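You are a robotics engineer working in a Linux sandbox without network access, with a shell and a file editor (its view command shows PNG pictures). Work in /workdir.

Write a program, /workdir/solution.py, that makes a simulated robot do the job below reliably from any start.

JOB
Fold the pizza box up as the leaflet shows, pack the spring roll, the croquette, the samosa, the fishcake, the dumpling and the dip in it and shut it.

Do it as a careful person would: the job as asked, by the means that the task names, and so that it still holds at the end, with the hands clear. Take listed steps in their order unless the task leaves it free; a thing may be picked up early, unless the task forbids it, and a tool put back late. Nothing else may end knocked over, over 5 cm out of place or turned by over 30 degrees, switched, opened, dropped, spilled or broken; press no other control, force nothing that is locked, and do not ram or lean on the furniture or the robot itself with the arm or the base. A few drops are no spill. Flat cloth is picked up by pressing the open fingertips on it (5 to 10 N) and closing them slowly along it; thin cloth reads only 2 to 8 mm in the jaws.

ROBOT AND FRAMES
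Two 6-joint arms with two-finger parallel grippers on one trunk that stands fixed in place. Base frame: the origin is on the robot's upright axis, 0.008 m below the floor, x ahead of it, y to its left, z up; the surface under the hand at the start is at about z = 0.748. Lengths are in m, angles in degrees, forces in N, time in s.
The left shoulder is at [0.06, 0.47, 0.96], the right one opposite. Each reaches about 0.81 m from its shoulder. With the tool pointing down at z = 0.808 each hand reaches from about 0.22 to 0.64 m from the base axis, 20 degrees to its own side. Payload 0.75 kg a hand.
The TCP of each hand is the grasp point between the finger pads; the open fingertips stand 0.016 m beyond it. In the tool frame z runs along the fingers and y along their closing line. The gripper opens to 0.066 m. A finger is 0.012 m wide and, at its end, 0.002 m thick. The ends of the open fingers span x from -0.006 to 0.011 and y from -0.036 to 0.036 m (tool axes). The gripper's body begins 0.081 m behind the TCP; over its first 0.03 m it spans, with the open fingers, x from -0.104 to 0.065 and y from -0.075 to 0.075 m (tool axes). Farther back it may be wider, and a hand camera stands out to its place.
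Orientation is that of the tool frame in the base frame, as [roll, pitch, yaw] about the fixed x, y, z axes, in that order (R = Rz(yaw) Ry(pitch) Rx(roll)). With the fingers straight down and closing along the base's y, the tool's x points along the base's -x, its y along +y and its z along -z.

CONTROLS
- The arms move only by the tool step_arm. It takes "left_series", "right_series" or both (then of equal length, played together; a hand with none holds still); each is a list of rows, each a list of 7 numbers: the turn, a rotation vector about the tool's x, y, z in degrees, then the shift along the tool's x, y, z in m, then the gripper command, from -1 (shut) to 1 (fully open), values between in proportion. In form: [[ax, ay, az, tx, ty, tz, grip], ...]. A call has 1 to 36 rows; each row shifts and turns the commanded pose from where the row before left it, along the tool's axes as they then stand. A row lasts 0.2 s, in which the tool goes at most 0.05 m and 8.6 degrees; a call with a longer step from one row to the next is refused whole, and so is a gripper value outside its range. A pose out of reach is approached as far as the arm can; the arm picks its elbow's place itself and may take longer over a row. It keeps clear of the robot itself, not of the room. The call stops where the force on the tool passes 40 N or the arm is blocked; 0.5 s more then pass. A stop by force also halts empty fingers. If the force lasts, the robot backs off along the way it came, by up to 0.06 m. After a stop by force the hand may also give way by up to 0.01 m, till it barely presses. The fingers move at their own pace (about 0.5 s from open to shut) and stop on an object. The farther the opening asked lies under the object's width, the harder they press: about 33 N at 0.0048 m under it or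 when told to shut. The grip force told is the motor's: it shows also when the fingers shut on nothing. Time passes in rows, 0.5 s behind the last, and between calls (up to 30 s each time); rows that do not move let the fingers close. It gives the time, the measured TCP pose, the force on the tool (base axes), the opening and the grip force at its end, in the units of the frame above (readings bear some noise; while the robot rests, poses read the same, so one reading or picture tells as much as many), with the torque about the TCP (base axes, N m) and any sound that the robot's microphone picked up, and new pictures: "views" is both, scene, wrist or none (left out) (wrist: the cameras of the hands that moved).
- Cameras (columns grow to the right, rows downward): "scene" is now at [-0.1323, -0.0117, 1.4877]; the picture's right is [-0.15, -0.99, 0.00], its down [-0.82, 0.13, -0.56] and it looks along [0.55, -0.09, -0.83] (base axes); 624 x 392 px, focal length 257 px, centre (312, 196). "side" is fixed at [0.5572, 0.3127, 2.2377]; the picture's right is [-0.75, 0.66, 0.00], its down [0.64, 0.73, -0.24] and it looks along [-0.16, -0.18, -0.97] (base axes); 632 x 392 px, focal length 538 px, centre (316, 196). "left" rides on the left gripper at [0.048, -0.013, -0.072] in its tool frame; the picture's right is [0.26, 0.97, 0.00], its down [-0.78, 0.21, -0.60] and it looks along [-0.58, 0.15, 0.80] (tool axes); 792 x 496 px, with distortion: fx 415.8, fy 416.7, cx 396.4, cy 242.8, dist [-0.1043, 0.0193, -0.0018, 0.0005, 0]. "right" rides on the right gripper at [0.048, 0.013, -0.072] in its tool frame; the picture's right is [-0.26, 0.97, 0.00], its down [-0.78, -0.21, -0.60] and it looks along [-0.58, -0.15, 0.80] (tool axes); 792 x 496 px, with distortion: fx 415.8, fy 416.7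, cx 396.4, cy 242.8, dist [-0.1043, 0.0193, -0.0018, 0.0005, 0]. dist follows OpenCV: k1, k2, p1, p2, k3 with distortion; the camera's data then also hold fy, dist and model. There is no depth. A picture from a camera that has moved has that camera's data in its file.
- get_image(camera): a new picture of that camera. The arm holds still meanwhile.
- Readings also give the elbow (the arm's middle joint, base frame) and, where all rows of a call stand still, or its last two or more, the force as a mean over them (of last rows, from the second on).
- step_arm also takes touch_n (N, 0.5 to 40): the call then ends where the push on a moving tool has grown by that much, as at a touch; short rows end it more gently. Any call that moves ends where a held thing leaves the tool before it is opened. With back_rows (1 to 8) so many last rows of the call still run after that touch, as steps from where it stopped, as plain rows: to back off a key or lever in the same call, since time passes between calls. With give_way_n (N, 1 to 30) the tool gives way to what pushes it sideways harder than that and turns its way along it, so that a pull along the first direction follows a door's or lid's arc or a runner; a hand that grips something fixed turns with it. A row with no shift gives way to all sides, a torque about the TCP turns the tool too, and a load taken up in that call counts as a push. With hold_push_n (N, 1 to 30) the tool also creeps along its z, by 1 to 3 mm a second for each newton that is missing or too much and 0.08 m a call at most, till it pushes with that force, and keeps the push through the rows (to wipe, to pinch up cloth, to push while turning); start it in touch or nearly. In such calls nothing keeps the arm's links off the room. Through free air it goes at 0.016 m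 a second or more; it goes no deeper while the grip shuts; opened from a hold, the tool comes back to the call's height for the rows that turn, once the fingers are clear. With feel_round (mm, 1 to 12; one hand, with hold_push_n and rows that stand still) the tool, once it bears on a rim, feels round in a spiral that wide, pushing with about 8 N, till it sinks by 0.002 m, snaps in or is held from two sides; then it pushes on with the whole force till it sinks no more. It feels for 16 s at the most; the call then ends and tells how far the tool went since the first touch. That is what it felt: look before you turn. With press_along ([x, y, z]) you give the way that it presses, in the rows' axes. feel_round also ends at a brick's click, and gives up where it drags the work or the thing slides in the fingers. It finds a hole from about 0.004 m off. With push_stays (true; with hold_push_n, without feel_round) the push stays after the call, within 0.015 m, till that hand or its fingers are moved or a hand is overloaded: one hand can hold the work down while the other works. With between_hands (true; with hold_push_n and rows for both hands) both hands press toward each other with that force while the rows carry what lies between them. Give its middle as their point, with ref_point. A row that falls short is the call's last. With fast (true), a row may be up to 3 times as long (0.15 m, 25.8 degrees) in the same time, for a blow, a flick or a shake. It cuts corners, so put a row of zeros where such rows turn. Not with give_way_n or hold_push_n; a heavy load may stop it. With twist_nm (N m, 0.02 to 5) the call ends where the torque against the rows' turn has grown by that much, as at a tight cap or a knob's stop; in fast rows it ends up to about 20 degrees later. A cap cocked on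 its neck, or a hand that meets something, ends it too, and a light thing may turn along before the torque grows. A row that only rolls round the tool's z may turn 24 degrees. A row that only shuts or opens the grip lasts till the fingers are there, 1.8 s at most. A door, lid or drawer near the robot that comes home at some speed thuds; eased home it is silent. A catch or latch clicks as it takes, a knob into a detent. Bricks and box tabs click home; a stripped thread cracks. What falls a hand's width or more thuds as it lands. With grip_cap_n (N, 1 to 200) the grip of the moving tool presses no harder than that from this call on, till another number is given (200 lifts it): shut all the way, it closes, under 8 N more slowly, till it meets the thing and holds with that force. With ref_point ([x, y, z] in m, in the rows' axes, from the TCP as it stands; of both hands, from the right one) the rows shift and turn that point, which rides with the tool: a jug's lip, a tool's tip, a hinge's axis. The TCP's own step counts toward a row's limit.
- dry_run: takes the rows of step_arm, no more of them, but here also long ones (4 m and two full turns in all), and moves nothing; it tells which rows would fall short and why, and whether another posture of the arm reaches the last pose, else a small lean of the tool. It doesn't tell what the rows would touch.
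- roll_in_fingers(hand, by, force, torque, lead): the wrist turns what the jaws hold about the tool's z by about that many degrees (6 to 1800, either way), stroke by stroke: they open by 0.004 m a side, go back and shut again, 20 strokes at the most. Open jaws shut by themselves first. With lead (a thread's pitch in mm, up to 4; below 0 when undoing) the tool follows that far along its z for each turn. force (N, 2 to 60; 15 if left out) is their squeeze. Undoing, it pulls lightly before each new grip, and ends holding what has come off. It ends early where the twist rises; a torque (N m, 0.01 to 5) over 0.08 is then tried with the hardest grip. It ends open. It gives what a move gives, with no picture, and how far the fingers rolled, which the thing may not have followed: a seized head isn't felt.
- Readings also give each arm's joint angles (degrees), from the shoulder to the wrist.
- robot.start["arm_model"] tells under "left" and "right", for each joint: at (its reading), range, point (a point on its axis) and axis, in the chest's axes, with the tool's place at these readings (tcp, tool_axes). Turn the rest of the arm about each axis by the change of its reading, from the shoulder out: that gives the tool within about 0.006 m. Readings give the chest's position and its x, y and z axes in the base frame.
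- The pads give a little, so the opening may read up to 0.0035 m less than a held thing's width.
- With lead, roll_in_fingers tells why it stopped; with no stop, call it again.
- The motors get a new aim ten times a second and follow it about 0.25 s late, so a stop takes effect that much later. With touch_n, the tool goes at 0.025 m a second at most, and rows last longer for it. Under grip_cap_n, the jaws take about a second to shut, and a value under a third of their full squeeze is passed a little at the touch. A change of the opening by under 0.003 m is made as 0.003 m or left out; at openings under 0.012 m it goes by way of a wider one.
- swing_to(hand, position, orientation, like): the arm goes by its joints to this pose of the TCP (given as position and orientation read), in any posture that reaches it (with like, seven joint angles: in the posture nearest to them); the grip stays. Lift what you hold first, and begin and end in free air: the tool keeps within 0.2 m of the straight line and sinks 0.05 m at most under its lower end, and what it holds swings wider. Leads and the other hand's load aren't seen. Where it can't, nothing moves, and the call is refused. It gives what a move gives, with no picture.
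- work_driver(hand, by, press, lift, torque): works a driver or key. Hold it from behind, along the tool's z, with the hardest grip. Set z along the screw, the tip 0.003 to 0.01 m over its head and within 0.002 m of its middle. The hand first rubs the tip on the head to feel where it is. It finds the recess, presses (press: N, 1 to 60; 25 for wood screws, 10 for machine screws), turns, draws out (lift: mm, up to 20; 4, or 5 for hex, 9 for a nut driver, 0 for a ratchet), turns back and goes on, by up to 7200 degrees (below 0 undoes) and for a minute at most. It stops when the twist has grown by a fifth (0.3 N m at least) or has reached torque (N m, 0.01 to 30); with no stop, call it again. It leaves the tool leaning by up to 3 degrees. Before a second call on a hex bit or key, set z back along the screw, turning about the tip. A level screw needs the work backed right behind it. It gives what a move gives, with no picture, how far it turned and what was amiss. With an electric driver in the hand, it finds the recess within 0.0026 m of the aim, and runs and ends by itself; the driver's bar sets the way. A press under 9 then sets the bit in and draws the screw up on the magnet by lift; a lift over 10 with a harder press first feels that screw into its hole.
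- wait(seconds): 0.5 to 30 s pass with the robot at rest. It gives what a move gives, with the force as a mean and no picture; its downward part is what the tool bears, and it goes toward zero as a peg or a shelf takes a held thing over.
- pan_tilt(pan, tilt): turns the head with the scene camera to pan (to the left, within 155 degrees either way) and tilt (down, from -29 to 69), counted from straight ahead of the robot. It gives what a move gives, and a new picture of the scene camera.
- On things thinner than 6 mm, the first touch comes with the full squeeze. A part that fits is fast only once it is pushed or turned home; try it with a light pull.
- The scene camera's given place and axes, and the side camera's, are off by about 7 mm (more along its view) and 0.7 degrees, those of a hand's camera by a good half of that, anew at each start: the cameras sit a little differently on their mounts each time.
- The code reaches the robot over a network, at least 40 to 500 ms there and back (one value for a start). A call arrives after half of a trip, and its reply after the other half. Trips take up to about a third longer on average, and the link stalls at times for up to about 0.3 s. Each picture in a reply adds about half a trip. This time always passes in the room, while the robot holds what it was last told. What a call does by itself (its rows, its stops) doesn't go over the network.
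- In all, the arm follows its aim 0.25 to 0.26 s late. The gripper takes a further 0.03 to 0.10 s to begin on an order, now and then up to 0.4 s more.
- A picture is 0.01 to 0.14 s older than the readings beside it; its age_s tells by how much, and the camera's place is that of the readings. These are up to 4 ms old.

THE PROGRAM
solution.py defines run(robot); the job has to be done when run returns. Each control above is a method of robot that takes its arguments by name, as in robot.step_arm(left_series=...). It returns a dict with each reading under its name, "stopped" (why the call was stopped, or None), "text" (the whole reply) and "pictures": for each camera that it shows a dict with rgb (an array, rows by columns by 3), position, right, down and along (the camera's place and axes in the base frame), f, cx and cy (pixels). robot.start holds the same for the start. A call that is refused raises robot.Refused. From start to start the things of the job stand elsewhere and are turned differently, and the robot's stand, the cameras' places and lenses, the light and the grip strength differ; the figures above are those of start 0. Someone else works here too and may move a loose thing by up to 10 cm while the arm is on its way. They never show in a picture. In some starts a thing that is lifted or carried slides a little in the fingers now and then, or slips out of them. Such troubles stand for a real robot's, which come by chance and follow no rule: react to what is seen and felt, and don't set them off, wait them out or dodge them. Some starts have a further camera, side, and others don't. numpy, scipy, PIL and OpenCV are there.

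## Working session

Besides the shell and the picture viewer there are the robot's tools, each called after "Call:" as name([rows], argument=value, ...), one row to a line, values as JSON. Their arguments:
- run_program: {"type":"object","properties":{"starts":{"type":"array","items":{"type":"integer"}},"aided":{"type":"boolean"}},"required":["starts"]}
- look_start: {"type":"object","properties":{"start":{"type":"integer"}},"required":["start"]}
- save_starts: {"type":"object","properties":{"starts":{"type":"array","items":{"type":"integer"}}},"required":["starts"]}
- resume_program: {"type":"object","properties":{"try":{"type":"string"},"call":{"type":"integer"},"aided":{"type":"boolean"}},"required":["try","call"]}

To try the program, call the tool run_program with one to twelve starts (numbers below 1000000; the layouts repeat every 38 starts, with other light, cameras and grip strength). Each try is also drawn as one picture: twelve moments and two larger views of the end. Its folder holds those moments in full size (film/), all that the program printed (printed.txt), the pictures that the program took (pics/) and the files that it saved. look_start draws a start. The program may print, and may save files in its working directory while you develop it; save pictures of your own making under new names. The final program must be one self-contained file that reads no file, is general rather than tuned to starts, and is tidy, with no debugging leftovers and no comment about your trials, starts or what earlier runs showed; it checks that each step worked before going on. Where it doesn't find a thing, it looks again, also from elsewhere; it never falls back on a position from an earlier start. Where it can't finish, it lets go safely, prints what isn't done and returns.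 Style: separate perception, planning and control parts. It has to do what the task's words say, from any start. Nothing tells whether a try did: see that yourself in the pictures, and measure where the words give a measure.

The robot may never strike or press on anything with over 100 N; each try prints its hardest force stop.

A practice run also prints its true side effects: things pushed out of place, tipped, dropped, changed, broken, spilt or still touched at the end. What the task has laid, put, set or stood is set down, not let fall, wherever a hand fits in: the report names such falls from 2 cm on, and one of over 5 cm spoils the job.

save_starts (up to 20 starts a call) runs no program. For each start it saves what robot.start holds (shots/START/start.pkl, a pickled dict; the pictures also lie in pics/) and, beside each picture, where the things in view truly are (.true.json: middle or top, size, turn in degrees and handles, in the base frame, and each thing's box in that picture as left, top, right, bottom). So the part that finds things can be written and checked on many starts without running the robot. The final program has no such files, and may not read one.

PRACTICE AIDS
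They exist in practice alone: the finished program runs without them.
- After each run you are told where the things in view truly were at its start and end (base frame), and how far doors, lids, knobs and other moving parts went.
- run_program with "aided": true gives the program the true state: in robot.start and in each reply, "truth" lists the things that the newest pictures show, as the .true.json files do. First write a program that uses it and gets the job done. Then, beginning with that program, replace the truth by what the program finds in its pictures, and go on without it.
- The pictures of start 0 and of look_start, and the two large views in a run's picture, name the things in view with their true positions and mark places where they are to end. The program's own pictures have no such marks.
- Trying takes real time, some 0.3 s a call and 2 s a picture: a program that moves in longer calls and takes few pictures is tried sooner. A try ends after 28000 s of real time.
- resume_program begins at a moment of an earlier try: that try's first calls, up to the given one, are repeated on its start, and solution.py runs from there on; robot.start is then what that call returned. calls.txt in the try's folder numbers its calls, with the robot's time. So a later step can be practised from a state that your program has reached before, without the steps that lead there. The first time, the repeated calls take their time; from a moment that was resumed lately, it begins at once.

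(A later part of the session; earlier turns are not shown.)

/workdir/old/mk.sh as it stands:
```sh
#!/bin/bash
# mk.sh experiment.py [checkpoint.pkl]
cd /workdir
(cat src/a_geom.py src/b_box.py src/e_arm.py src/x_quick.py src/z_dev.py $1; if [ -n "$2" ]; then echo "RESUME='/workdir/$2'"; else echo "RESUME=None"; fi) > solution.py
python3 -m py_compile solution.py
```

```bash
cd /workdir; cat src/h_lid.py src/i_food.py src/j_shut.py src/y_run.py src/z_dev.py; cat st.sh ov.sh seg.sh fr.sh
```

```text
# ===========================================================================
# Control: the lid
# ===========================================================================

def near_present(box, names, within):
    return {name: (max(box.angles[name] - within, 0), box.angles[name] + within) for name in names}


def rounded_angles(box, names):
    return [5 * round(box.angles[name] / 5) for name in names]


def leave_lid(bench, way):
    """The hand behind the back wall goes out from under the lid, which sinks after it."""
    arm, pose = bench.arms[way.side], partial(way.pose, bench.box)
    arm.stay(2, push=0)
    arm.move(pose(0.2, 0.036, -48), pose(0.3, 0.045, -52), metres=0.012, gap=0)
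    arm.move(pose(0.38, 0.1, -45))
    bench.expect({"back wall": 40, "lid": 20})
    bench.stand_back(arm)


def raise_back_wall(bench):
    """The lid's crease is the softer one, so the fingers have to push on the back wall itself."""
    for _ in bends(bench, "back wall", 17):
        angles = rounded_angles(bench.box, LID)
        way, _ = bench.get_ready(back_wall_task(*angles))
        arm, pose = bench.arms[way.side], partial(way.pose, bench.box)
        path, push = pose(*np.transpose(behind_lid(*angles))), pose(*np.transpose(BACK_WALL_PUSH))
        bench.doubt = dict.fromkeys(BACK, (0, 70))
        if sum(angles[:2]) < 10:
            bench.slip_under(arm, pose([0.415, 0.388], 0.005, -42), -HALF_LENGTH, 9)
        arm.move(*path[1:-1], gap=0, squeeze=10)
        snap('left','scene') #DBG
        bench.slip_under(arm, [path[-1], *push[:2]], -HALF_LENGTH, 12)
        snap('left','scene') #DBG
        arm.move(*push[2:], metres=0.006)
        arm.stay(push=-5 * bench.box.frame[:3, 1], finger=0)
        bench.rig.wait(25)
        snap('left','scene') #DBG
        leave_lid(bench, way)


def fold_wings(bench):
    for name in WINGS:
        for _ in bends(bench, name, 86):
            raise_back_wall(bench)
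            way, _ = bench.get_ready(wing_task(name, *rounded_angles(bench.box, (*BACK, name))))
            bench.doubt = near_present(bench.box, BACK, 16) | {name: (0, 130)}
            twist(bench, way, name, bench.box, 30)


def fold_flap(bench):
    for _ in bends(bench, "lid flap", 62):
        raise_back_wall(bench)
        way, _ = bench.get_ready(flap_task(*rounded_angles(bench.box, LID)))
        arm, box = bench.arms[way.side], bench.box

        def lead(*states):
            wall, lid, flap = np.vstack([np.linspace(*pair, 10) for pair in zip(states, states[1:])]).T
            arm.move(*way.pose(lid_at(box, wall, lid), flap))

        bench.doubt = dict.fromkeys(BACK, (0, 60)) | {"lid flap": (0, 120)}
        arm.move(*way.pose(box, box.angles["lid flap"], back=[0.04, 0]), gap=way.gap)
        arm.settle()
        arm.grip_card()
        lead([box.angles[name] for name in LID], *FLAP_FOLD[:2])
        bench.rig.wait(30)
        snap('left','scene') #DBG
        lead(*FLAP_FOLD[1:])
        arm.let_go(way.gap)
        arm.back_off(0.06)
        bench.expect(dict(zip(LID, (30, 10, 75))))
        bench.look(arm)


# ===========================================================================
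# Control: packing
# ===========================================================================

FOOD_SQUEEZE = 4  # N; soft food keeps a dent from 7 N on


def bring_box_near(bench):
    raise_back_wall(bench)
    bench.release_hold()
    tasks = [closing_task(*rounded_angles(bench.box, LID)), *[reach_task(food.slot) for food in reversed(FOODS.values())]]
    bench.move_box(tasks)


def sight_food(bench, arm, name):
    """Finds a food precisely from close above; tells whether it lies where it was thought to, else forgets its place."""
    world = bench.world
    expected, period = world.foods.pop(name), FOODS[name].period
    found = find_foods(bench.rig.views([arm.side]), [name], place(expected), 0, expected[2, 3], world.solids()).get(name)
    if found is None or np.linalg.norm(place(found) - place(expected)) > 0.02:
        return False
    turned = (yaw_of(found) - yaw_of(expected) + period / 2) % period - period / 2
    world.foods[name] = flat_pose(*place(found), yaw_of(expected) + turned)
    return abs(turned) < 12


def seek_food(bench, name):
    """Looks over the board, the box and the table round them, from more and more places, till the food is found."""
    world, arm = bench.world, bench.arms["right"]
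    bench.rest(bench.arms["left"])
    ends = apply(world.board, [(0, -0.08, 0), (0, 0.08, 0)])
    middle = (place(world.board) + place(bench.box.frame)) / 2
    search = partial(find_foods, middle=middle, reach=0.33, height=world.table_height + BOARD_HEIGHT / 2)
    stances, views = [arm.joints], bench.rig.views(HANDS)
    for targets in [middle], ends, [place(bench.box.frame), middle], [*ends, place(bench.box.frame)]:
        for target in targets:
            for q in most_varied(bench.planner.viewpoints(arm.side, [target], 0.3, (-35, -15, 5)), stances, 1):
                stances.append(q)
                bench.travel(arm, forward(arm.side, q), FULL_GAP)
                views += bench.rig.views([arm.side])
        found = search(views, [name], solids=world.solids())
        if found:
            break
    found = found or search(views, FOODS, solids=bench.box.solids)
    world.foods |= {food: world.on_surface(frame) for food, frame in found.items()}
    if name not in found:
        raise Setback(f"the {name} was not found")


def pick(arm, name, pose):
    """Takes a food softly; tells whether it sits well in the jaws."""
    arm.move(pose @ shift(z=-0.04), gap=width_of(name) + 0.018)
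    arm.settle()
    arm.move(pose, metres=0.008)
    dbg('pick lag',mm(place(arm.hand)-place(pose))) #DBG
    if place(arm.hand)[2] < place(pose)[2] + 0.007:
        arm.settle(0.002)
        arm.stay(4, gap=0, squeeze=FOOD_SQUEEZE)
        arm.shut(FOOD_SQUEEZE)
        fsnap(arm,name) #DBG
        if -0.005 < arm.gap - FOODS[name].gap < 0.008:
            return True
    arm.let_go(width_of(name) + 0.018)
    arm.back_off(0.07)
    return False


def set_down(arm, pose):
    arm.move(shift(z=0.012) @ pose, metres=0.012)
    arm.settle(0.003)
    arm.move(shift(z=0.001) @ pose, metres=0.004)
    dbg('place lag',mm(place(arm.hand)-place(arm.aim)),'g%.1f'%(arm.gap*1e3)) #DBG
    arm.carrying = False
    arm.stay(4, gap=arm.gap + 0.012)
    arm.back_off(0.055, metres=0.012)
    arm.move(pose @ FOOD_HOVER, gap=FULL_GAP)


def carry(world, arm, name, stage):
    """Takes the held food to the stage's goal; if it slips out or the arm is held up, its place is left unknown."""
    start = world.foods.pop(name)
    path = carry_path(world, start, stage.goal) @ stage.grip
    arm.carrying = True
    try:
        arm.move(path[0], metres=0.012)
        arm.take_bearings()
        arm.move(*path[1:], path[-1], shift(z=0.024) @ stage.goal @ stage.grip, degrees=6)
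        set_down(arm, stage.goal @ stage.grip)
        world.foods[name] = stage.goal
    except Setback:
        arm.carrying = False
        arm.move(*[shift(z=path[0, 2, 3] - arm.aim[2, 3]) @ arm.aim] * 5)
        if abs(arm.gap - FOODS[name].gap) < 0.008:
            arm.move(path[0])
            set_down(arm, start @ stage.grip)


def pack(bench, name):
    world = bench.world

    def is_packed():
        return name in world.foods and FoodPlanner(bench.planner, name).is_home()

    for _ in attempts(is_packed, f"the {name} did not get into the box", 8):
        if name not in world.foods:
            seek_food(bench, name)
            continue
        stage = FoodPlanner(bench.planner, name).next_stage()
        dbg('stage',name,stage.side,'tilt',round(np.degrees(np.arccos(-stage.grip[2,2]))),'merit %.2f'%stage.merit,mm(place(world.foods[name])),'->',mm(place(stage.goal))) #DBG
        arm = bench.arms[stage.side]
        bench.rest(bench.arms[OTHER[stage.side]])
        bench.travel(arm, world.foods[name] @ stage.grip @ FOOD_HOVER, FULL_GAP)
        if sight_food(bench, arm, name) and pick(arm, name, world.foods[name] @ stage.grip):
            carry(world, arm, name, stage)
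            if name in world.foods:
                sight_food(bench, arm, name)
            bench.look(arm)


# ===========================================================================
# Control: shutting the box
# ===========================================================================

def push_lid_over(bench, push, stop):
    """While the box is stopped from the front, one finger stands the back wall up and the other one tips the lid.

    Tells whether the wings went in; if not, the lid is let back.
    """
    pusher, stopper = bench.arms[push.side], bench.arms[stop.side]
    pose, backward = partial(push.pose, bench.box), bench.box.frame[:3, 1]
    stops = stop.pose(bench.box, *np.transpose(BOX_STOP))
    bench.travel(stopper, stops[0], 0)
    stopper.move(stops[1])
    stopper.settle()
    stopper.move(stops[2], metres=0.005)
    bench.doubt = dict.fromkeys(BACK, (0, 70))
    pusher.move(*pose(*np.transpose(behind_lid(*rounded_angles(bench.box, LID))))[1:-1], gap=0, squeeze=FULL_SQUEEZE)
    pusher.settle()
    snap('left','scene') #DBG
    pusher.move(pose(0.185, 0.006, -48), *pose(*np.transpose(BACK_WALL_PUSH))[:-1], metres=0.008)
    stopper.stay(2, push=3 * backward, finger=0)
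    snap('left','scene') #DBG
    for share in np.linspace(0, 1, 5)[1:]:
        key = np.add(np.multiply(BACK_WALL_PUSH[-2], 1 - share), np.multiply(LID_PUSH[0], share))
        pusher.move(*[pose(*key, -share * FULL_GAP / 2)] * 2, gap=share * FULL_GAP)
        snap('left','scene') #DBG
    path = pose(*np.transpose(LID_PUSH), -FULL_GAP / 2)
    pusher.move(path[1], metres=0.003, push=-4 * backward, finger=pusher.finger_toward(-Z))
    snap('left','scene') #DBG
    pusher.move(path[2], degrees=2)
    snap('left','scene') #DBG
    pusher.move(path[3], degrees=1, push=0)
    dbg('pusher lag',mm(pusher.lag)) #DBG
    stopper.stay(2, push=0)
    stopper.move(stops[1], stops[0] @ shift(z=-0.02))
    if pusher.lag < 0.012:
        stopper.move(stop.pose(bench.box, *tuck_key(*FLAP_TUCK[0])) @ shift(z=-0.03), gap=FULL_GAP)
        bench.expect({"back wall": 90, "lid": 64})
        bench.doubt = {"lid": (25, 80)}
        bench.look(stopper, roam=False)
        if bench.box.angles["lid"] > 50:
            return True
    pusher.move(path[1], path[0], degrees=4)
    bench.doubt = dict.fromkeys(BACK, (0, 70)) | dict.fromkeys((*WINGS, "lid flap"), (40, 110))
    leave_lid(bench, push)
    return False


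def tuck_flap(bench, way):
    """One finger brings the lid down while the other keeps the flap inside the front wall."""
    arm = bench.arms[way.side]
    for i, (lid, lean, gap) in enumerate(FLAP_TUCK):
        arm.move(*[way.pose(bench.box, *tuck_key(lid, lean, gap))] * 3, gap=gap, squeeze=FULL_SQUEEZE, metres=0.005, degrees=3)
        if i == 0:
            arm.settle()
        snap('right','scene') #DBG


def press_lid_home(bench, way):
    arm = bench.arms[way.side]
    arm.move(way.pose(bench.box, *tuck_key(*LID_HOME)), metres=0.005, degrees=3, gap=LID_HOME[2])
    arm.press(-6 * Z, arm.finger_toward(Z))
    bench.rig.wait(30)
    snap('right','scene') #DBG
    arm.stay(2, push=0)
    arm.back_off(0.09, metres=0.008)


def lid_opening(box):
    return 180 - sum(box.angles[name] for name in BACK)


def shut_box(bench):
    for _ in attempts(lambda: lid_opening(bench.box) < 3.3, "the lid does not stay shut"):
        ranges = {"back wall": (40, 92), "lid": (20, 96)}
        if lid_opening(bench.box) < 12:  # the flap is still inside
            stop, = bench.get_ready(lid_press_task())
            bench.doubt = ranges
            press_lid_home(bench, stop)
        else:
            push, stop = bench.get_ready(closing_task(*rounded_angles(bench.box, LID)))
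            if not push_lid_over(bench, push, stop):
                fold_wings(bench)
                bring_box_near(bench)
                continue
            bench.doubt = ranges
            tuck_flap(bench, stop)
            press_lid_home(bench, stop)
            bench.arms[push.side].back_off(0.08, metres=0.01)
        bench.expect(dict.fromkeys(LID + WINGS, 90))
        bench.stand_back(bench.arms[stop.side])


# ===========================================================================
# Control: the whole job
# ===========================================================================

STEPS = [("find the things", Bench.survey), ("fold the sides up", fold_sides), ("fold the ears in", fold_ears),
         ("roll the front wall over", fold_front), ("raise the back wall", raise_back_wall),
         ("fold the wings in", fold_wings), ("fold the lid flap in", fold_flap),
         ("bring the box to the board", bring_box_near),
         *[(f"pack the {name}", partial(pack, name=name)) for name in FOODS], ("shut the box", shut_box)]


def see_through(bench, text, step):
    """Does a step; after a setback the hands let go, look again and try anew. Tells whether the step got done."""
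    for looker in None, *HANDS, *HANDS, "left":
        try:
            if step is Bench.survey:
                bench.rest_arms()
            elif looker:
                bench.stand_back(bench.arms[looker])
            step(bench)
            return True
        except (Setback, ValueError) as setback:
            print(f"Trying to {text}: {setback}")
            exc(setback) #DBG
            bench.let_go()
    return False


def run(robot):
    bench = Bench(robot)
    steps = list(STEPS)
    while steps and see_through(bench, *steps[0]):
        steps.pop(0)
    with suppress(Setback):
        bench.rest_arms()
    print("Not done: " + "; ".join(text for text, _ in steps) if steps else "The box is folded, packed and shut.")

# ---- development harness ----
import pickle, builtins, time, traceback, sys
np.set_printoptions(precision=3, suppress=True, linewidth=200)
class Log:
    def __init__(s,robot):
        s.robot=robot; s.log=[]; s.start=robot.start; s.Refused=robot.Refused; s.T={}; s.age={}; s.add('start',{},robot.start)
    def add(s,n,k,r):
        s.log.append((n,k,{a:(b if a!='pictures' else {c:{x:y for x,y in p.items() if x!='rgb'} for c,p in b.items()}) for a,b in r.items() if a!='text'}))
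        for c,p in r.get('pictures',{}).items():
            p['file']='c%04d_%s.jpg'%(s.n(),c); cv2.imwrite(p['file'],p['rgb'][...,::-1],[cv2.IMWRITE_JPEG_QUALITY,95,cv2.IMWRITE_JPEG_SAMPLING_FACTOR,cv2.IMWRITE_JPEG_SAMPLING_FACTOR_444])
        if n=='step_arm': s.T={}
        for t in r.get('truth',[]) if r.get('pictures') else []: s.T[t['name'].replace('pizza box ','').replace('left','near').replace('right','far').replace('lid wing','wing')]=t
        if r.get('stopped'): dbg('STOPPED',r['stopped'][:110])
        if r.get('heard'): dbg('HEARD',r['heard'])
        for a in r:
            if 'leant' in a or 'out of reach' in a: dbg('NOTE',a,r[a])
    def n(s): return len(s.log)-1+CALL0
    def __getattr__(s,n):
        if n.startswith('__'): raise AttributeError(n)
        def f(**k):
            r=getattr(s.robot,n)(**k); s.add(n,k,r); return r
        return f
def dbg(*a): builtins.print('[%d]'%LOG.n() if LOG else '',*a,file=OUT or sys.stdout,flush=True)
def short(n): return ''.join(w[0] for w in n.split())+('g' if 'wing' in n else '')
def mm(v): return ' '.join(str(int(round(1e3*x))) for x in np.ravel(v))
class _P(pickle.Pickler):
    def persistent_id(s,o):
        if o is LOG and o is not None: return 'LOG'
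        if (isinstance(o,type) or type(o) is type(dbg)) and globals().get(o.__name__) is o and o.__module__==Log.__module__: return o.__name__
class _U(pickle.Unpickler):
    def persistent_load(s,i): return globals()[i]
def dump(name,state):
    with open(name,'wb') as f: _P(f).dump(state)
def load(name): return _U(open(name,'rb')).load()
def checkpoint(name,state): dump('ck_%s.pkl'%name.replace(' ','_'),(LOG.n(),state)); dbg('CK',name,'t=%d real=%d'%(state.rig.reply['clock'],time.time()-T0))
def light(v): return dict(camera=v.camera,joints=v.joints,gaps=v.gaps,picture={k:x for k,x in v.picture.items() if k!='rgb'})
def box_report(b,names=()):
    T=LOG.T; t=T.get('pizza box'); s='box %s y%.1f'%(mm(place(b.frame)[:2]),yaw_of(b.frame))
    if t: s+=' err %s %.1f t%g'%(mm(place(b.frame)-t['centre']),yaw_of(b.frame)-t['yaw'],t['tilt'])
    for n in PANELS:
        tv=T.get(n,{}).get('now')
        if n in names or (tv is not None and abs(tv-b.angles[n])>6): s+=' %s%s=%d'%('' if n in names else '!',short(n),round(b.angles[n]))+('' if tv is None else '/%d'%round(tv))
    return s
def snap(*cams):
    if 'truth' not in LOG.start: return
    for c in cams: r=LOG.get_image(camera=c)
    t=LOG.T.get('pizza box'); R=[x for n,k,x in LOG.log if 'clock' in x and 'left_wrist_force' in x][-1]; h=cams[0]
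    dbg('snap',*([mm(t['centre']),'y%g t%g'%(t['yaw'],t['tilt'])] if t else []),*['%s%d'%(short(n),round(LOG.T[n]['now'])) for n in PANELS if n in LOG.T and abs(LOG.T[n]['now'])>1],'F%d,%d,%d g%.1f'%(*R[h+'_wrist_force'],R[h+'_finger_gap']*1e3))
def fsnap(arm,name):
    if 'truth' not in LOG.start: return
    LOG.get_image(camera=arm.side); t=LOG.T.get(name); dbg('  ',name,*([mm(t['centre']),'y%g t%g'%(t['yaw'],t['tilt']),'in hand',mm(apply(inverse(arm.hand),t['centre']))] if t else []),'g%.1f f%.1f'%(arm.gap*1e3,arm.rig.reply[arm.side+'_finger_force']))
LOOKS=[]; FLOOKS=[]
def _foods(r,views,names,middle,reach,height,solids=()):
    a=(middle,reach,height,solids)
    FLOOKS.append(dict(views=[light(v) for v in views],names=list(names),args=a,truth=dict(LOG.T),result=r)); dump('flooks.pkl',FLOOKS); T=LOG.T
    dbg('foods',len(FLOOKS)-1,*[n[:3]+'%d'%(100*SCORES.get(n,0))+(':none' if n not in r else ':?' if n not in T else ':'+mm((place(r[n])-T[n]['centre'])[:2]).replace(' ',',')) for n in names])
def wrap(owner,name,after):
    get,put=(owner.__getitem__,owner.__setitem__) if isinstance(owner,dict) else (partial(getattr,owner),partial(setattr,owner)); f=get(name)
    def g(*a,**k):
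        try: r=f(*a,**k)
        except Setback as e:
            if LOG: after(e,*a,**k)
            raise
        if LOG: after(r,*a,**k)
        return r
    put(name,g)
def _track(r,views,world,ranges,*a,**k):
    bad=isinstance(r,Setback); LOOKS.append(dict(n=LOG.n(),views=[light(v) for v in views],frame=world.box.frame,angles=world.box.angles,ranges=ranges,truth=dict(LOG.T),result=None if bad else (r.frame,r.angles)))
    dbg('look',len(LOOKS)-1,*(('FAIL',r,box_report(world.box,ranges)) if bad else (box_report(r,ranges),)))
def _survey(r,b):
    if isinstance(r,Setback): return
    c=b.rig.calibration; T={t['name']:t for n,k,x in LOG.log for t in x.get('truth',[])}; LOG.T={'pizza box':T['pizza box']} if T else {}
    dbg('survey',box_report(b.box),'leaf',mm(place(b.world.leaflet)[:2]),round(yaw_of(b.world.leaflet)),'off',*[o.round(1) for o in c.offsets.values()],*[n[:2]+(str(round(1e3*np.linalg.norm((place(F)-T[n]['centre'])[:2]))) if n in T else '') for n,F in b.world.foods.items()])
def _cal(r,views,*a): dump('survey.pkl',[light(v) for v in views])
wrap(globals(),'find_foods',_foods); wrap(globals(),'track_box',_track); wrap(globals(),'calibrate',_cal); wrap(globals(),'find_things',_cal); wrap(Bench,'survey',_survey)
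def wayname(w): return w.side[0]+str([round(float(x),3) if not isinstance(x,str) else short(x) for x in w.pose.args]+[float(x) for x in w.pose.keywords.values()]).replace(' ','').replace("'",'').replace('.0,',',').replace('.0]',']')
wrap(Planner,'find_move',lambda r,*a:dbg('MOVE',*((r,) if isinstance(r,Setback) else (wayname(r[0]),'to',mm(place(r[1][-1])[:2]),round(yaw_of(r[1][-1]))))))
wrap(Bench,'get_ready',lambda r,*a:isinstance(r,Setback) or dbg('ready',*[wayname(w) for w in r]))
wrap(Arm,'grip_card',lambda r,a:0.0012<a.gap<0.003 or dbg('grip gap',a.gap))
STEPS[0]=(STEPS[0][0],Bench.survey)
def exc(e): dbg('EXC',[(f.name,f.lineno) for f in traceback.extract_tb(e.__traceback__) if f.name not in('g','run','main','steps','see_through')],repr(e))
def steps(job,a,b=99):
    for i,(text,action) in list(enumerate(STEPS))[a:b]:
        if not see_through(job,text,action): dbg('GAVE UP',text); job.rest_arms(); return
        checkpoint(str(i),job); save(job)
def save(job): pickle.dump(LOG.log,open('log.pkl','wb')); dump('looks.pkl',(job.rig.calibration,job.world,LOOKS))
LOG=OUT=None; CALL0=0; T0=time.time()
def run(robot):
    global LOG,OUT,CALL0,T0
    OUT=open('out.txt','w'); LOG=Log(robot); T0=time.time()
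    if RESUME and robot.start['clock']>1:
        CALL0,job=min(map(load,RESUME),key=lambda c:sum(np.linalg.norm(np.subtract(c[1].rig.reply[h+'_position'],robot.start[h+'_position'])) for h in HANDS) if 'left_position' in robot.start else abs(c[1].rig.reply['clock']+1-robot.start['clock']))
    else: job=Bench(LOG)
    try: main(job)
    except Exception as e: exc(e)
    finally: save(job); checkpoint('end',job)
#!/bin/bash
# st.sh first last [run_start ...]
cd /workdir; a=$1; echo "def main(job): steps(job,$1,$2+1)" > /tmp/main.py; shift; shift; cks=""
for r in "$@"; do d=runs/${r%_*}_start${r#*_}; cks="$cks $d/ck_$((a-1)).pkl"; echo -n "$d "; grep "CK $((a-1)) " $d/out.txt; done
./mk.sh /tmp/main.py $cks
#!/bin/bash
# ov.sh 085
for d in /workdir/runs/$1_start*; do echo "== ${d#*runs/} $(grep -E "CK" $d/out.txt | sed -E 's/\[([0-9]+)\] CK ([0-9a-z]+) .*/\2:\1/' | tr '\n' ' ')"; grep -E "EXC|HEARD|GAVE|NOTE" $d/out.txt | sed -E "s/\('([a-z_A-Z<>]+)', [0-9]+\)/\1/g; s/stopped in row//; s/the force on the tool passed its limit at//; s/\(the readings are from after the stop\)//; s/; the commanded pose.*//" | cut -c1-170 | head -${2:-8}; done
#!/bin/bash
# seg.sh 080_2 from to [grep -v]
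d=/workdir/runs/${1%_*}_start${1#*_}
awk -v a=$2 -v b=$3 '{n=substr($1,2)+0} n>=a&&n<=b' $d/out.txt | grep -v "${4:-^$}" | sed 's/  */ /g; s/\[ /[/g; s/stopped in row//; s/the force on the tool passed its limit at//; s/(the readings are.*//; s/; the commanded pose.*//' | sed -E "s, (ns|fs|nfe|ffe)(88|89|90)\b,,g" | cut -c1-${W:-200}
#!/bin/bash
# fr.sh RUN_START [n] : the front step
d=/workdir/runs/${1%_*}_start${1#*_}; echo "== $1"
awk '/CK 2 /{f=1} /CK 3 /{exit} f||!s; ' s=$(grep -c "CK 2 " $d/out.txt) $d/out.txt | grep -E "${G:-snap|HEARD|EXC|look|blocked|ready}" | sed -E "s/ !?(nbe|fbe|bw)-?[0-9]+//g; s/ (ns|fs|nfe|ffe)(8[89]|9[0-2])\b//g; s/snap [0-9]+ ([0-9]+) 7[0-9]+/\1/; s/ t0//; s/\[\(.*\)\] Setback//; s/ box [0-9]+ [0-9]+ y[-0-9.]+//" | sed -n "${2:-1,30}p" | cut -c1-110
```

```bash
cd /workdir; for s in 63 75 48 44 42; do ./fr.sh 086_$s 1,26; done
```

```text
== 086_63
[627] look 43 err -1 5 -2 0.7
[638] look 44 err 1 2 -2 1.0
[638] ready r[-0.068,0] l[ns,-0.04,0,1] l[0.068,0] l[0,90]
[645] 219 y-1 t4 ns87 F2,-3,-3 g1.8
[648] 221 y-1 t4 ns87 ffe93 F1,0,2 g0.0
[652] 218 y-1 fw9 wt5 iw4 ffe93 F0,0,1 g0.0
[654] 221 y0 fw39 wt30 iw8 ffe93 F-3,-9,2 g0.0
[657] 221 y0 fw91 wt64 iw20 nfe112 ffe101 F-4,-13,10 g52.0
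[663] look 45 err 6 2 -2 1.5 !ns=84/90 !nfe=94/106 !ffe=92/101
[669] 223 y0 fw91 wt76 iw21 nfe99 ffe101 F0,0,9 g44.0
[671] 224 y0 fw91 wt97 iw26 nfe93 ffe93 F0,-1,7 g40.2
[673] 224 y0 fw91 wt98 iw43 F0,1,6 g33.4
[675] 224 y0 fw90 wt98 iw54 F-4,4,5 g29.8
[677] 223 y-2 fw90 wt98 iw59 F-3,3,4 g28.0
[679] 224 y-1 fw89 wt92 iw70 F-5,5,5 g23.8
[682] 224 y0 fw90 wt75 iw105 F6,-5,-3 g8.4
[684] 224 y0 fw90 wt75 iw105 F5,-4,-3 g8.8
[686] 224 y0 fw90 wt79 iw101 F-3,2,11 g8.8
[687] HEARD click, click
[688] 224 y0 fw90 wt80 iw100 F-2,2,11 g8.8
[692] 225 y0 fw90 wt80 iw99 F0,0,-3 g65.8
[701] 225 y0 fw90 wt90 iw90 F1,0,22 g0.0
== 086_75
[524] look 36 err 1 4 -1 0.7
[535] look 37 err 1 1 0 -0.4 !ns=80/90
[535] ready r[-0.068,0] l[ns,-0.04,0,1] l[0.068,0] l[0,90]
[543] 246 y-10 t4 ns87 nfe93 F3,-3,-3 g1.9
[546] 249 y-10 t4 ns87 nfe93 F0,0,1 g0.0
[550] 246 y-10 fw9 wt4 iw4 nfe93 F0,0,1 g0.0
[552] 250 y-9 fw35 wt33 iw10 nfe93 F-4,-11,2 g0.0
[555] 250 y-9 fw91 wt65 iw12 nfe110 ffe101 F-6,-12,7 g51.7
[561] look 38 err 0 2 0 0.9 !ns=80/90 !nfe=95/109 !ffe=93/101
[566] blocked settle 4 6
[569] 249 y-9 fw91 wt82 iw16 nfe102 ffe101 F1,0,8 g44.3
[571] 249 y-9 fw91 wt91 iw26 nfe97 ffe97 F1,0,9 g40.3
[573] 249 y-9 fw91 wt98 iw40 nfe93 ffe93 F0,1,5 g34.9
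[575] 248 y-9 fw90 wt98 iw50 F-6,5,3 g31.5
[577] 247 y-10 fw90 wt98 iw57 F-3,3,4 g28.1
[579] 247 y-10 fw89 wt97 iw63 F-6,7,6 g24.1
[582] 248 y-9 fw90 wt72 iw108 F5,-4,-2 g8.4
[584] 248 y-9 fw90 wt72 iw108 F5,-4,-2 g8.8
[586] 248 y-9 fw90 wt78 iw103 F3,-2,8 g9.0
[587] HEARD click, click
[588] 248 y-9 fw90 wt80 iw100 F2,-2,10 g9.0
[592] 251 y-9 fw90 wt80 iw99 F0,-1,-3 g65.9
[599] 250 y-9 fw90 wt89 iw90 F3,-3,27 g0.0
== 086_48
[600] look 40 err 2 -3 0 -0.7
[612] look 41 err 2 -2 0 -0.3 !ns=82/88
[612] ready r[-0.068,0] l[ns,-0.04,0,1] l[0.068,0] l[0,90]
[617] blocked settle 5 4
[621] 305 y-1 t4 ns86 nfe93 F3,-2,-2 g1.8
[624] 305 y-1 t4 ns86 nfe93 F0,0,1 g0.0
[628] 304 y0 fw7 wt4 iw3 nfe93 F0,0,2 g0.0
[630] 308 y1 fw26 wt41 iw15 nfe93 F-3,-12,1 g0.0
[633] 308 y1 fw91 wt63 iw16 nfe107 ffe99 F-3,-11,7 g52.2
[639] look 42 err 8 -3 0 0.7 !ns=82/89 !nfe=93/107 !ffe=93/99
[643] look 43 err 8 -3 0 0.8 !ns=82/89 !nfe=93/106 !ffe=93/99
[649] 311 y1 fw90 wt78 iw16 nfe100 ffe98 F0,1,10 g44.4
[651] 312 y1 fw83 wt86 iw17 F-6,3,25 g41.4
[653] 310 y1 t8 fw84 wt86 iw28 F-11,4,32 g36.0
[655] 303 y0 t25 fw86 wt78 iw60 F-9,0,27 g31.5
[657] snap 366 295 821 y-1 t49 fw89 wt82 iw85 F-2,-3,19 g29.1
[659] snap 366 292 825 y-1 t52 fw89 wt74 iw96 F-6,-1,19 g27.0
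[662] snap 366 304 823 y0 t51 fw90 wt61 iw118 F3,-3,11 g17.1
[664] snap 365 306 820 y1 t48 fw90 wt61 iw119 F0,0,14 g15.6
[666] snap 364 304 821 y1 t49 fw90 wt61 iw119 F2,-2,12 g15.6
[668] snap 364 303 822 y2 t50 fw90 wt60 iw119 F2,-2,12 g15.6
[670] snap 364 303 822 y2 t50 fw90 wt60 iw119 F2,-2,12 g15.3
[672] snap 364 302 822 y2 t50 fw90 wt60 iw119 F1,-2,14 g15.3
[672] EXC ('the inner wall does not come up to the front wall')
[686] look 44 err 4 0 0 -0.3 fw=50 wt=83 iw=30/69
[691] look 45 err 4 -3 0 -0.4 !wt=83/46 !iw=30/69
== 086_44
[547] look 35 err 7 1 -2 -0.2
[557] look 36 err 4 -1 -2 -0.6 !ns=81/89
[557] ready r[-0.068,0] l[ns,-0.04,0,1] l[0.068,0] l[0,90]
[566] 261 y-10 t4 ns86 nfe93 F3,-2,-3 g1.9
[569] 261 y-10 t4 ns86 nfe93 F0,0,2 g0.0
[573] 259 y-10 fw8 wt4 iw3 nfe93 F0,0,2 g0.0
[575] 264 y-9 fw30 wt41 iw13 nfe93 F-4,-11,2 g0.0
[578] 264 y-9 fw91 wt63 iw17 nfe111 ffe100 F-5,-13,8 g51.8
[584] look 37 err 7 0 -2 -0.3 !ns=81/89 !nfe=94/106 !ffe=92/101
[592] 263 y-9 fw91 wt78 iw16 nfe100 ffe101 F0,0,11 g44.5
[594] 263 y-9 fw82 wt88 iw17 F-7,4,22 g41.9
[596] 263 y-10 t1 fw82 wt88 iw18 F-11,7,30 g36.8
[597] EXC ('the left arm was stopped in row 3 (left hand): the force on the tool passed its limit at 40 N (the
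[611] look 38 err 6 0 -2 0.0 fw=56 wt=11 iw=45/8
[616] look 39 err 6 1 -2 0.0 !wt=11/49 !iw=45/8
[627] look 40 err 9 1 -2 -0.5 !wt=11/49 !iw=45/8 !ns=81/90
[627] ready r[-0.068,0] l[ns,-0.04,0,1] l[0.068,0] l[0,90]
[635] 276 y-11 t4 fw52 wt49 iw8 ns87 F3,-2,-2 g1.9
[638] 276 y-11 t4 fw52 wt49 iw8 ns87 F0,2,2 g0.0
[642] 276 y-10 fw52 wt49 iw8 F0,1,2 g0.0
[644] 275 y-11 fw52 wt49 iw8 F-4,-8,1 g0.0
[647] 278 y-10 fw91 wt65 iw12 nfe111 ffe101 F-6,-18,13 g53.4
[653] look 41 err 9 -2 -2 0.5 !nfe=94/101 !ffe=92/100
[661] 284 y-10 fw91 wt76 iw18 nfe101 ffe101 F0,0,11 g43.7
[663] 284 y-10 fw81 wt86 iw20 F-3,1,23 g41.0
[665] 284 y-10 t2 fw82 wt86 iw22 F-13,10,32 g36.5
== 086_42
[566] look 37 err 0 1 -1 0.2
[576] look 38 err 2 0 -1 -0.3 !ns=80/89
[576] ready r[-0.068,0] l[ns,-0.04,0,1] l[0.068,0] l[0,90]
[584] 225 y-2 t5 ns87 nfe93 F2,-3,-4 g2.0
[587] 225 y-2 t5 ns87 nfe93 F0,1,3 g0.0
[591] 225 y-1 fw7 wt3 iw3 nfe93 F0,0,2 g0.0
[593] 230 y0 fw31 wt37 iw10 nfe93 F-4,-11,2 g0.0
[596] 230 y0 fw91 wt62 iw22 nfe113 ffe100 F-4,-11,10 g52.4
[602] look 39 err 5 -1 -1 0.8 !iw=12/20 !ns=80/88 !nfe=93/104 !ffe=90/101
[606] look 40 err 6 -2 -1 0.9 !iw=12/18 !ns=80/88 !nfe=93/103 !ffe=90/101
[614] 233 y-1 fw90 wt75 iw20 ns87 nfe99 fs87 ffe100 F0,1,13 g44.0
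[616] 233 y-1 fw82 wt84 iw21 F-4,2,21 g40.3
[618] 232 y-1 t6 fw83 wt84 iw30 F-10,7,27 g36.7
[620] 223 y-2 t26 fw86 wt70 iw70 F-6,1,22 g31.9
[622] snap 418 212 814 y-1 t48 fw89 wt81 iw85 F0,-3,16 g30.4
[624] snap 419 211 816 y-1 t50 fw89 wt77 iw92 F-4,0,14 g28.8
[627] snap 417 224 812 y0 t47 fw90 wt69 iw111 F2,-4,9 g16.9
[629] snap 417 224 812 y0 t47 fw90 wt68 iw112 F2,-4,10 g16.7
[631] snap 417 223 812 y1 t47 fw90 wt67 iw113 F2,-4,9 g16.5
[633] snap 417 223 811 y1 t46 fw90 wt66 iw114 F2,-3,10 g16.3
[635] snap 417 223 811 y1 t46 fw90 wt66 iw114 F2,-3,11 g16.1
[637] snap 417 223 810 y1 t45 fw90 wt65 iw115 F2,-4,11 g15.8
[637] EXC ('the inner wall does not come up to the front wall')
[651] look 41 err 0 3 -1 0.1 fw=50 wt=67 iw=44
[656] look 42 err 1 0 -1 0.2 !wt=67/46 !iw=44/67
[667] look 43 err 5 2 -1 -0.5 !wt=67/46 !iw=44/67 !ns=80/90
```

```bash
cd /workdir; cat dev/cl.py dev/ims.py; ls dev; cat mk.sh
```

```text
exec(open('/workdir/dev/lib.py').read())
d=rundir(sys.argv[1]); L=pickle.load(open(d+'/log.pkl','rb')); cal,w,looks=load(d+'/looks.pkl'); n0=load(d+'/ck_end.pkl')[0]-len(L)+1; a,b=int(sys.argv[2]),int(sys.argv[3])
for i in range(a,min(b+1,n0+len(L))):
    n,k,r=L[i-n0]
    if n!='step_arm': continue
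    F=([l['result'][0] for l in looks if l['n']<=i and l['result']] or [looks[0]['frame']])[-1]
    for h in HANDS:
        if h+'_series' in k:
            R=np.array(k[h+'_series']); q=read_joints(r,h); H=inverse(F)@forward(h,q+cal.offsets[h]); g=r[h+'_finger_gap']; T=apply(H,[(0,g/2,0),(0,-g/2,0)])*1e3
            print(i,h[0],len(R),'%.0f,%.0f,%.1f|%.0f,%.0f,%.1f'%tuple(T.ravel()),'F%d,%d,%d'%tuple(r[h+'_wrist_force']),'g%.1f/%.0f f%.0f'%(g*1e3,(R[-1,6]+1)*33,r[h+'_finger_force']),*(q.round().astype(int) if i==a or len(sys.argv)>4 else ()),(r['stopped'] or '')[:40])
exec(open('/workdir/dev/lib.py').read())
# ims.py RUN scale cols call[:x0,y0,x1,y1]...
d=rundir(sys.argv[1]); sc=float(sys.argv[2]); ims=[]; labels=[]
for a in sys.argv[4:]:
    n,_,crop=a.partition(':')
    for f in sorted(glob.glob(d+'/c%04d_*.jpg'%int(n))):
        im=cv2.imread(f)
        if crop: x0,y0,x1,y1=map(int,crop.split(',')); im=im[y0:y1,x0:x1]
        k=min(792*sc/im.shape[1],496*sc/im.shape[0]); ims.append(cv2.resize(im,None,fx=k,fy=k,interpolation=cv2.INTER_AREA if k<1 else cv2.INTER_CUBIC)); labels.append(os.path.basename(f)[1:-4])
if os.path.exists('/tmp/m.png'): os.remove('/tmp/m.png')
sheet(ims,int(sys.argv[3]),labels=labels)
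avg.png
base0.py
cal.pkl
camlib.py
cl.py
cmd.py
curve.py
dry.py
ed.py
fit0.py
fit1.py
fit2.py
fl.py
fric.py
ftest.py
geo.py
ident.py
ident2.py
ident3.py
ident4.py
ident5.py
ident6.py
ims.py
lay.py
lib.py
lk.py
m_survey.py
orthos.py
reg.py
sim.py
stops.py
tips.py
tips2.py
why.py
worlds.pkl
worlds.py
#!/bin/bash
# mk.sh main.py [checkpoint.pkl ...]
cd /workdir; m=$1; shift
(cat src/[a-z]_*.py $m; echo -n "RESUME=["; for f in "$@"; do echo -n "'/workdir/$(ls $f)',"; done; echo "]") > solution.py
python3 -m py_compile solution.py
```

```bash
cd /workdir; python3 dev/cl.py 086_63 653 690; echo; python3 dev/cl.py 086_44 574 597; echo; python3 dev/cl.py 086_42 608 620; python3 dev/ims.py 086_44 0.6 3 578 581 592 594 596
```

```text
653 r 12 -62,-154,61.3|-62,-154,61.3 F-3,-9,2 g0.0/0 f23 56 38 90 55 28 15 
655 r 3 -66,-151,59.5|-67,-189,24.6 F2,3,-2 g51.6/52 f0 
656 r 19 -60,-67,60.2|-61,-104,24.1 F-4,-13,10 g52.0/52 f1 
658 l 2 -104,46,28.5|-102,46,28.5 F1,0,-6 g1.8/0 f33 
659 l 3 -122,43,31.2|-82,43,31.2 F2,0,-3 g39.8/40 f0 
660 l 5 -125,45,108.6|-86,45,108.4 F0,0,-4 g39.8/40 f0 
664 l 16 67,-60,87.0|67,-115,87.1 F-4,4,0 g54.8/55 f0 
665 l 1 69,-61,83.7|68,-116,83.9 F-2,2,1 g54.8/55 f0 
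666 l 1 67,-59,84.4|67,-114,84.4 F5,-6,-1 g54.8/55 f0 
667 l 5 67,-59,54.0|67,-114,53.9 F0,1,5 g54.8/55 f0 
668 l 3 68,-64,50.6|68,-108,50.6 F0,0,9 g44.0/43 f4 
670 l 3 67,-67,33.3|67,-107,33.1 F0,-1,7 g40.2/40 f1 
672 l 3 66,-74,22.6|67,-107,22.5 F0,1,6 g33.4/35 f3 
674 l 3 67,-77,14.8|67,-107,14.6 F-4,4,5 g29.8/31 f1 
676 l 3 69,-83,9.7|69,-111,9.8 F-3,3,4 g28.0/29 f3 
678 l 3 69,-86,9.9|69,-110,9.8 F-5,5,5 g23.8/22 f13 
680 r 5 -73,-130,116.2|-74,-167,80.9 F3,6,-3 g51.6/52 f0 
681 l 11 67,-99,11.0|67,-108,10.9 F6,-5,-3 g8.4/0 f30 
683 l 5 67,-99,10.9|67,-107,10.9 F5,-4,-3 g8.8/8 f10 
685 l 5 66,-98,9.3|66,-107,9.3 F-3,2,11 g8.8/8 f10 
687 r 23 -127,-644,289.8|-62,-654,289.6 F3,0,2 g65.6/66 f0 
689 l 2 65,-97,9.9|65,-106,9.8 F1,-2,-4 g8.8/8 f10 
690 l 3 67,-70,12.9|67,-136,12.7 F2,-3,-2 g65.8/66 f0 

574 r 12 -61,-155,59.4|-61,-155,59.4 F-4,-11,2 g0.0/0 f18 62 46 77 30 24 48 
576 r 3 -63,-152,64.5|-63,-190,29.5 F2,5,-3 g51.5/52 f0 
577 r 19 -62,-68,60.0|-62,-106,24.1 F-5,-13,8 g51.8/52 f0 
579 l 2 -104,46,30.6|-102,46,30.6 F1,2,-9 g1.9/0 f24 
580 l 3 -122,41,33.8|-82,41,34.0 F0,0,-3 g40.0/40 f0 
581 l 4 -123,41,112.9|-83,41,112.9 F0,0,-3 g40.0/40 f0 
585 l 14 69,-59,86.8|69,-114,86.7 F-5,4,1 g55.0/55 f0 
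586 l 1 68,-61,85.2|68,-116,85.2 F0,-1,2 g55.0/55 f0 
587 l 1 66,-59,82.3|66,-114,82.3 F4,-3,0 g55.0/55 f0 
588 l 1 69,-58,84.2|69,-113,84.3 F-2,1,0 g55.0/55 f0 
589 l 1 68,-61,85.3|68,-116,85.5 F2,-2,-2 g55.0/55 f0 
590 l 5 68,-62,56.4|68,-117,56.7 F0,0,4 g55.0/55 f0 
591 l 3 67,-66,51.8|67,-110,51.7 F0,0,11 g44.5/43 f3 
593 l 3 67,-76,50.3|67,-118,51.0 F-7,4,22 g41.9/40 f4 
595 l 3 69,-82,50.1|69,-119,51.0 F-11,7,30 g36.8/35 f4 
597 l 3 74,-89,50.3|73,-121,51.3 F0,1,3 g32.0/31 f3 stopped in row 3 (left hand): the force 

608 l 1 69,-59,82.5|70,-114,82.2 F-7,5,1 g55.0/55 f0 -37 46 63 1 71 -35 
609 l 1 70,-61,85.5|70,-116,85.6 F5,-3,-1 g55.0/55 f0 
610 l 1 69,-60,86.5|69,-115,86.6 F8,-6,-1 g55.0/55 f0 
611 l 1 67,-60,85.1|67,-115,85.2 F6,-4,0 g55.0/55 f0 
612 l 5 67,-60,52.1|66,-115,52.1 F0,1,4 g55.2/55 f0 
613 l 3 68,-65,50.8|67,-109,50.8 F0,1,13 g44.0/43 f2 
615 l 3 68,-76,49.5|67,-116,50.1 F-4,2,21 g40.3/40 f1 
617 l 3 68,-84,48.3|68,-121,49.3 F-10,7,27 g36.7/35 f3 
619 l 3 68,-104,41.4|67,-136,43.0 F-6,1,22 g31.9/31 f3 
```

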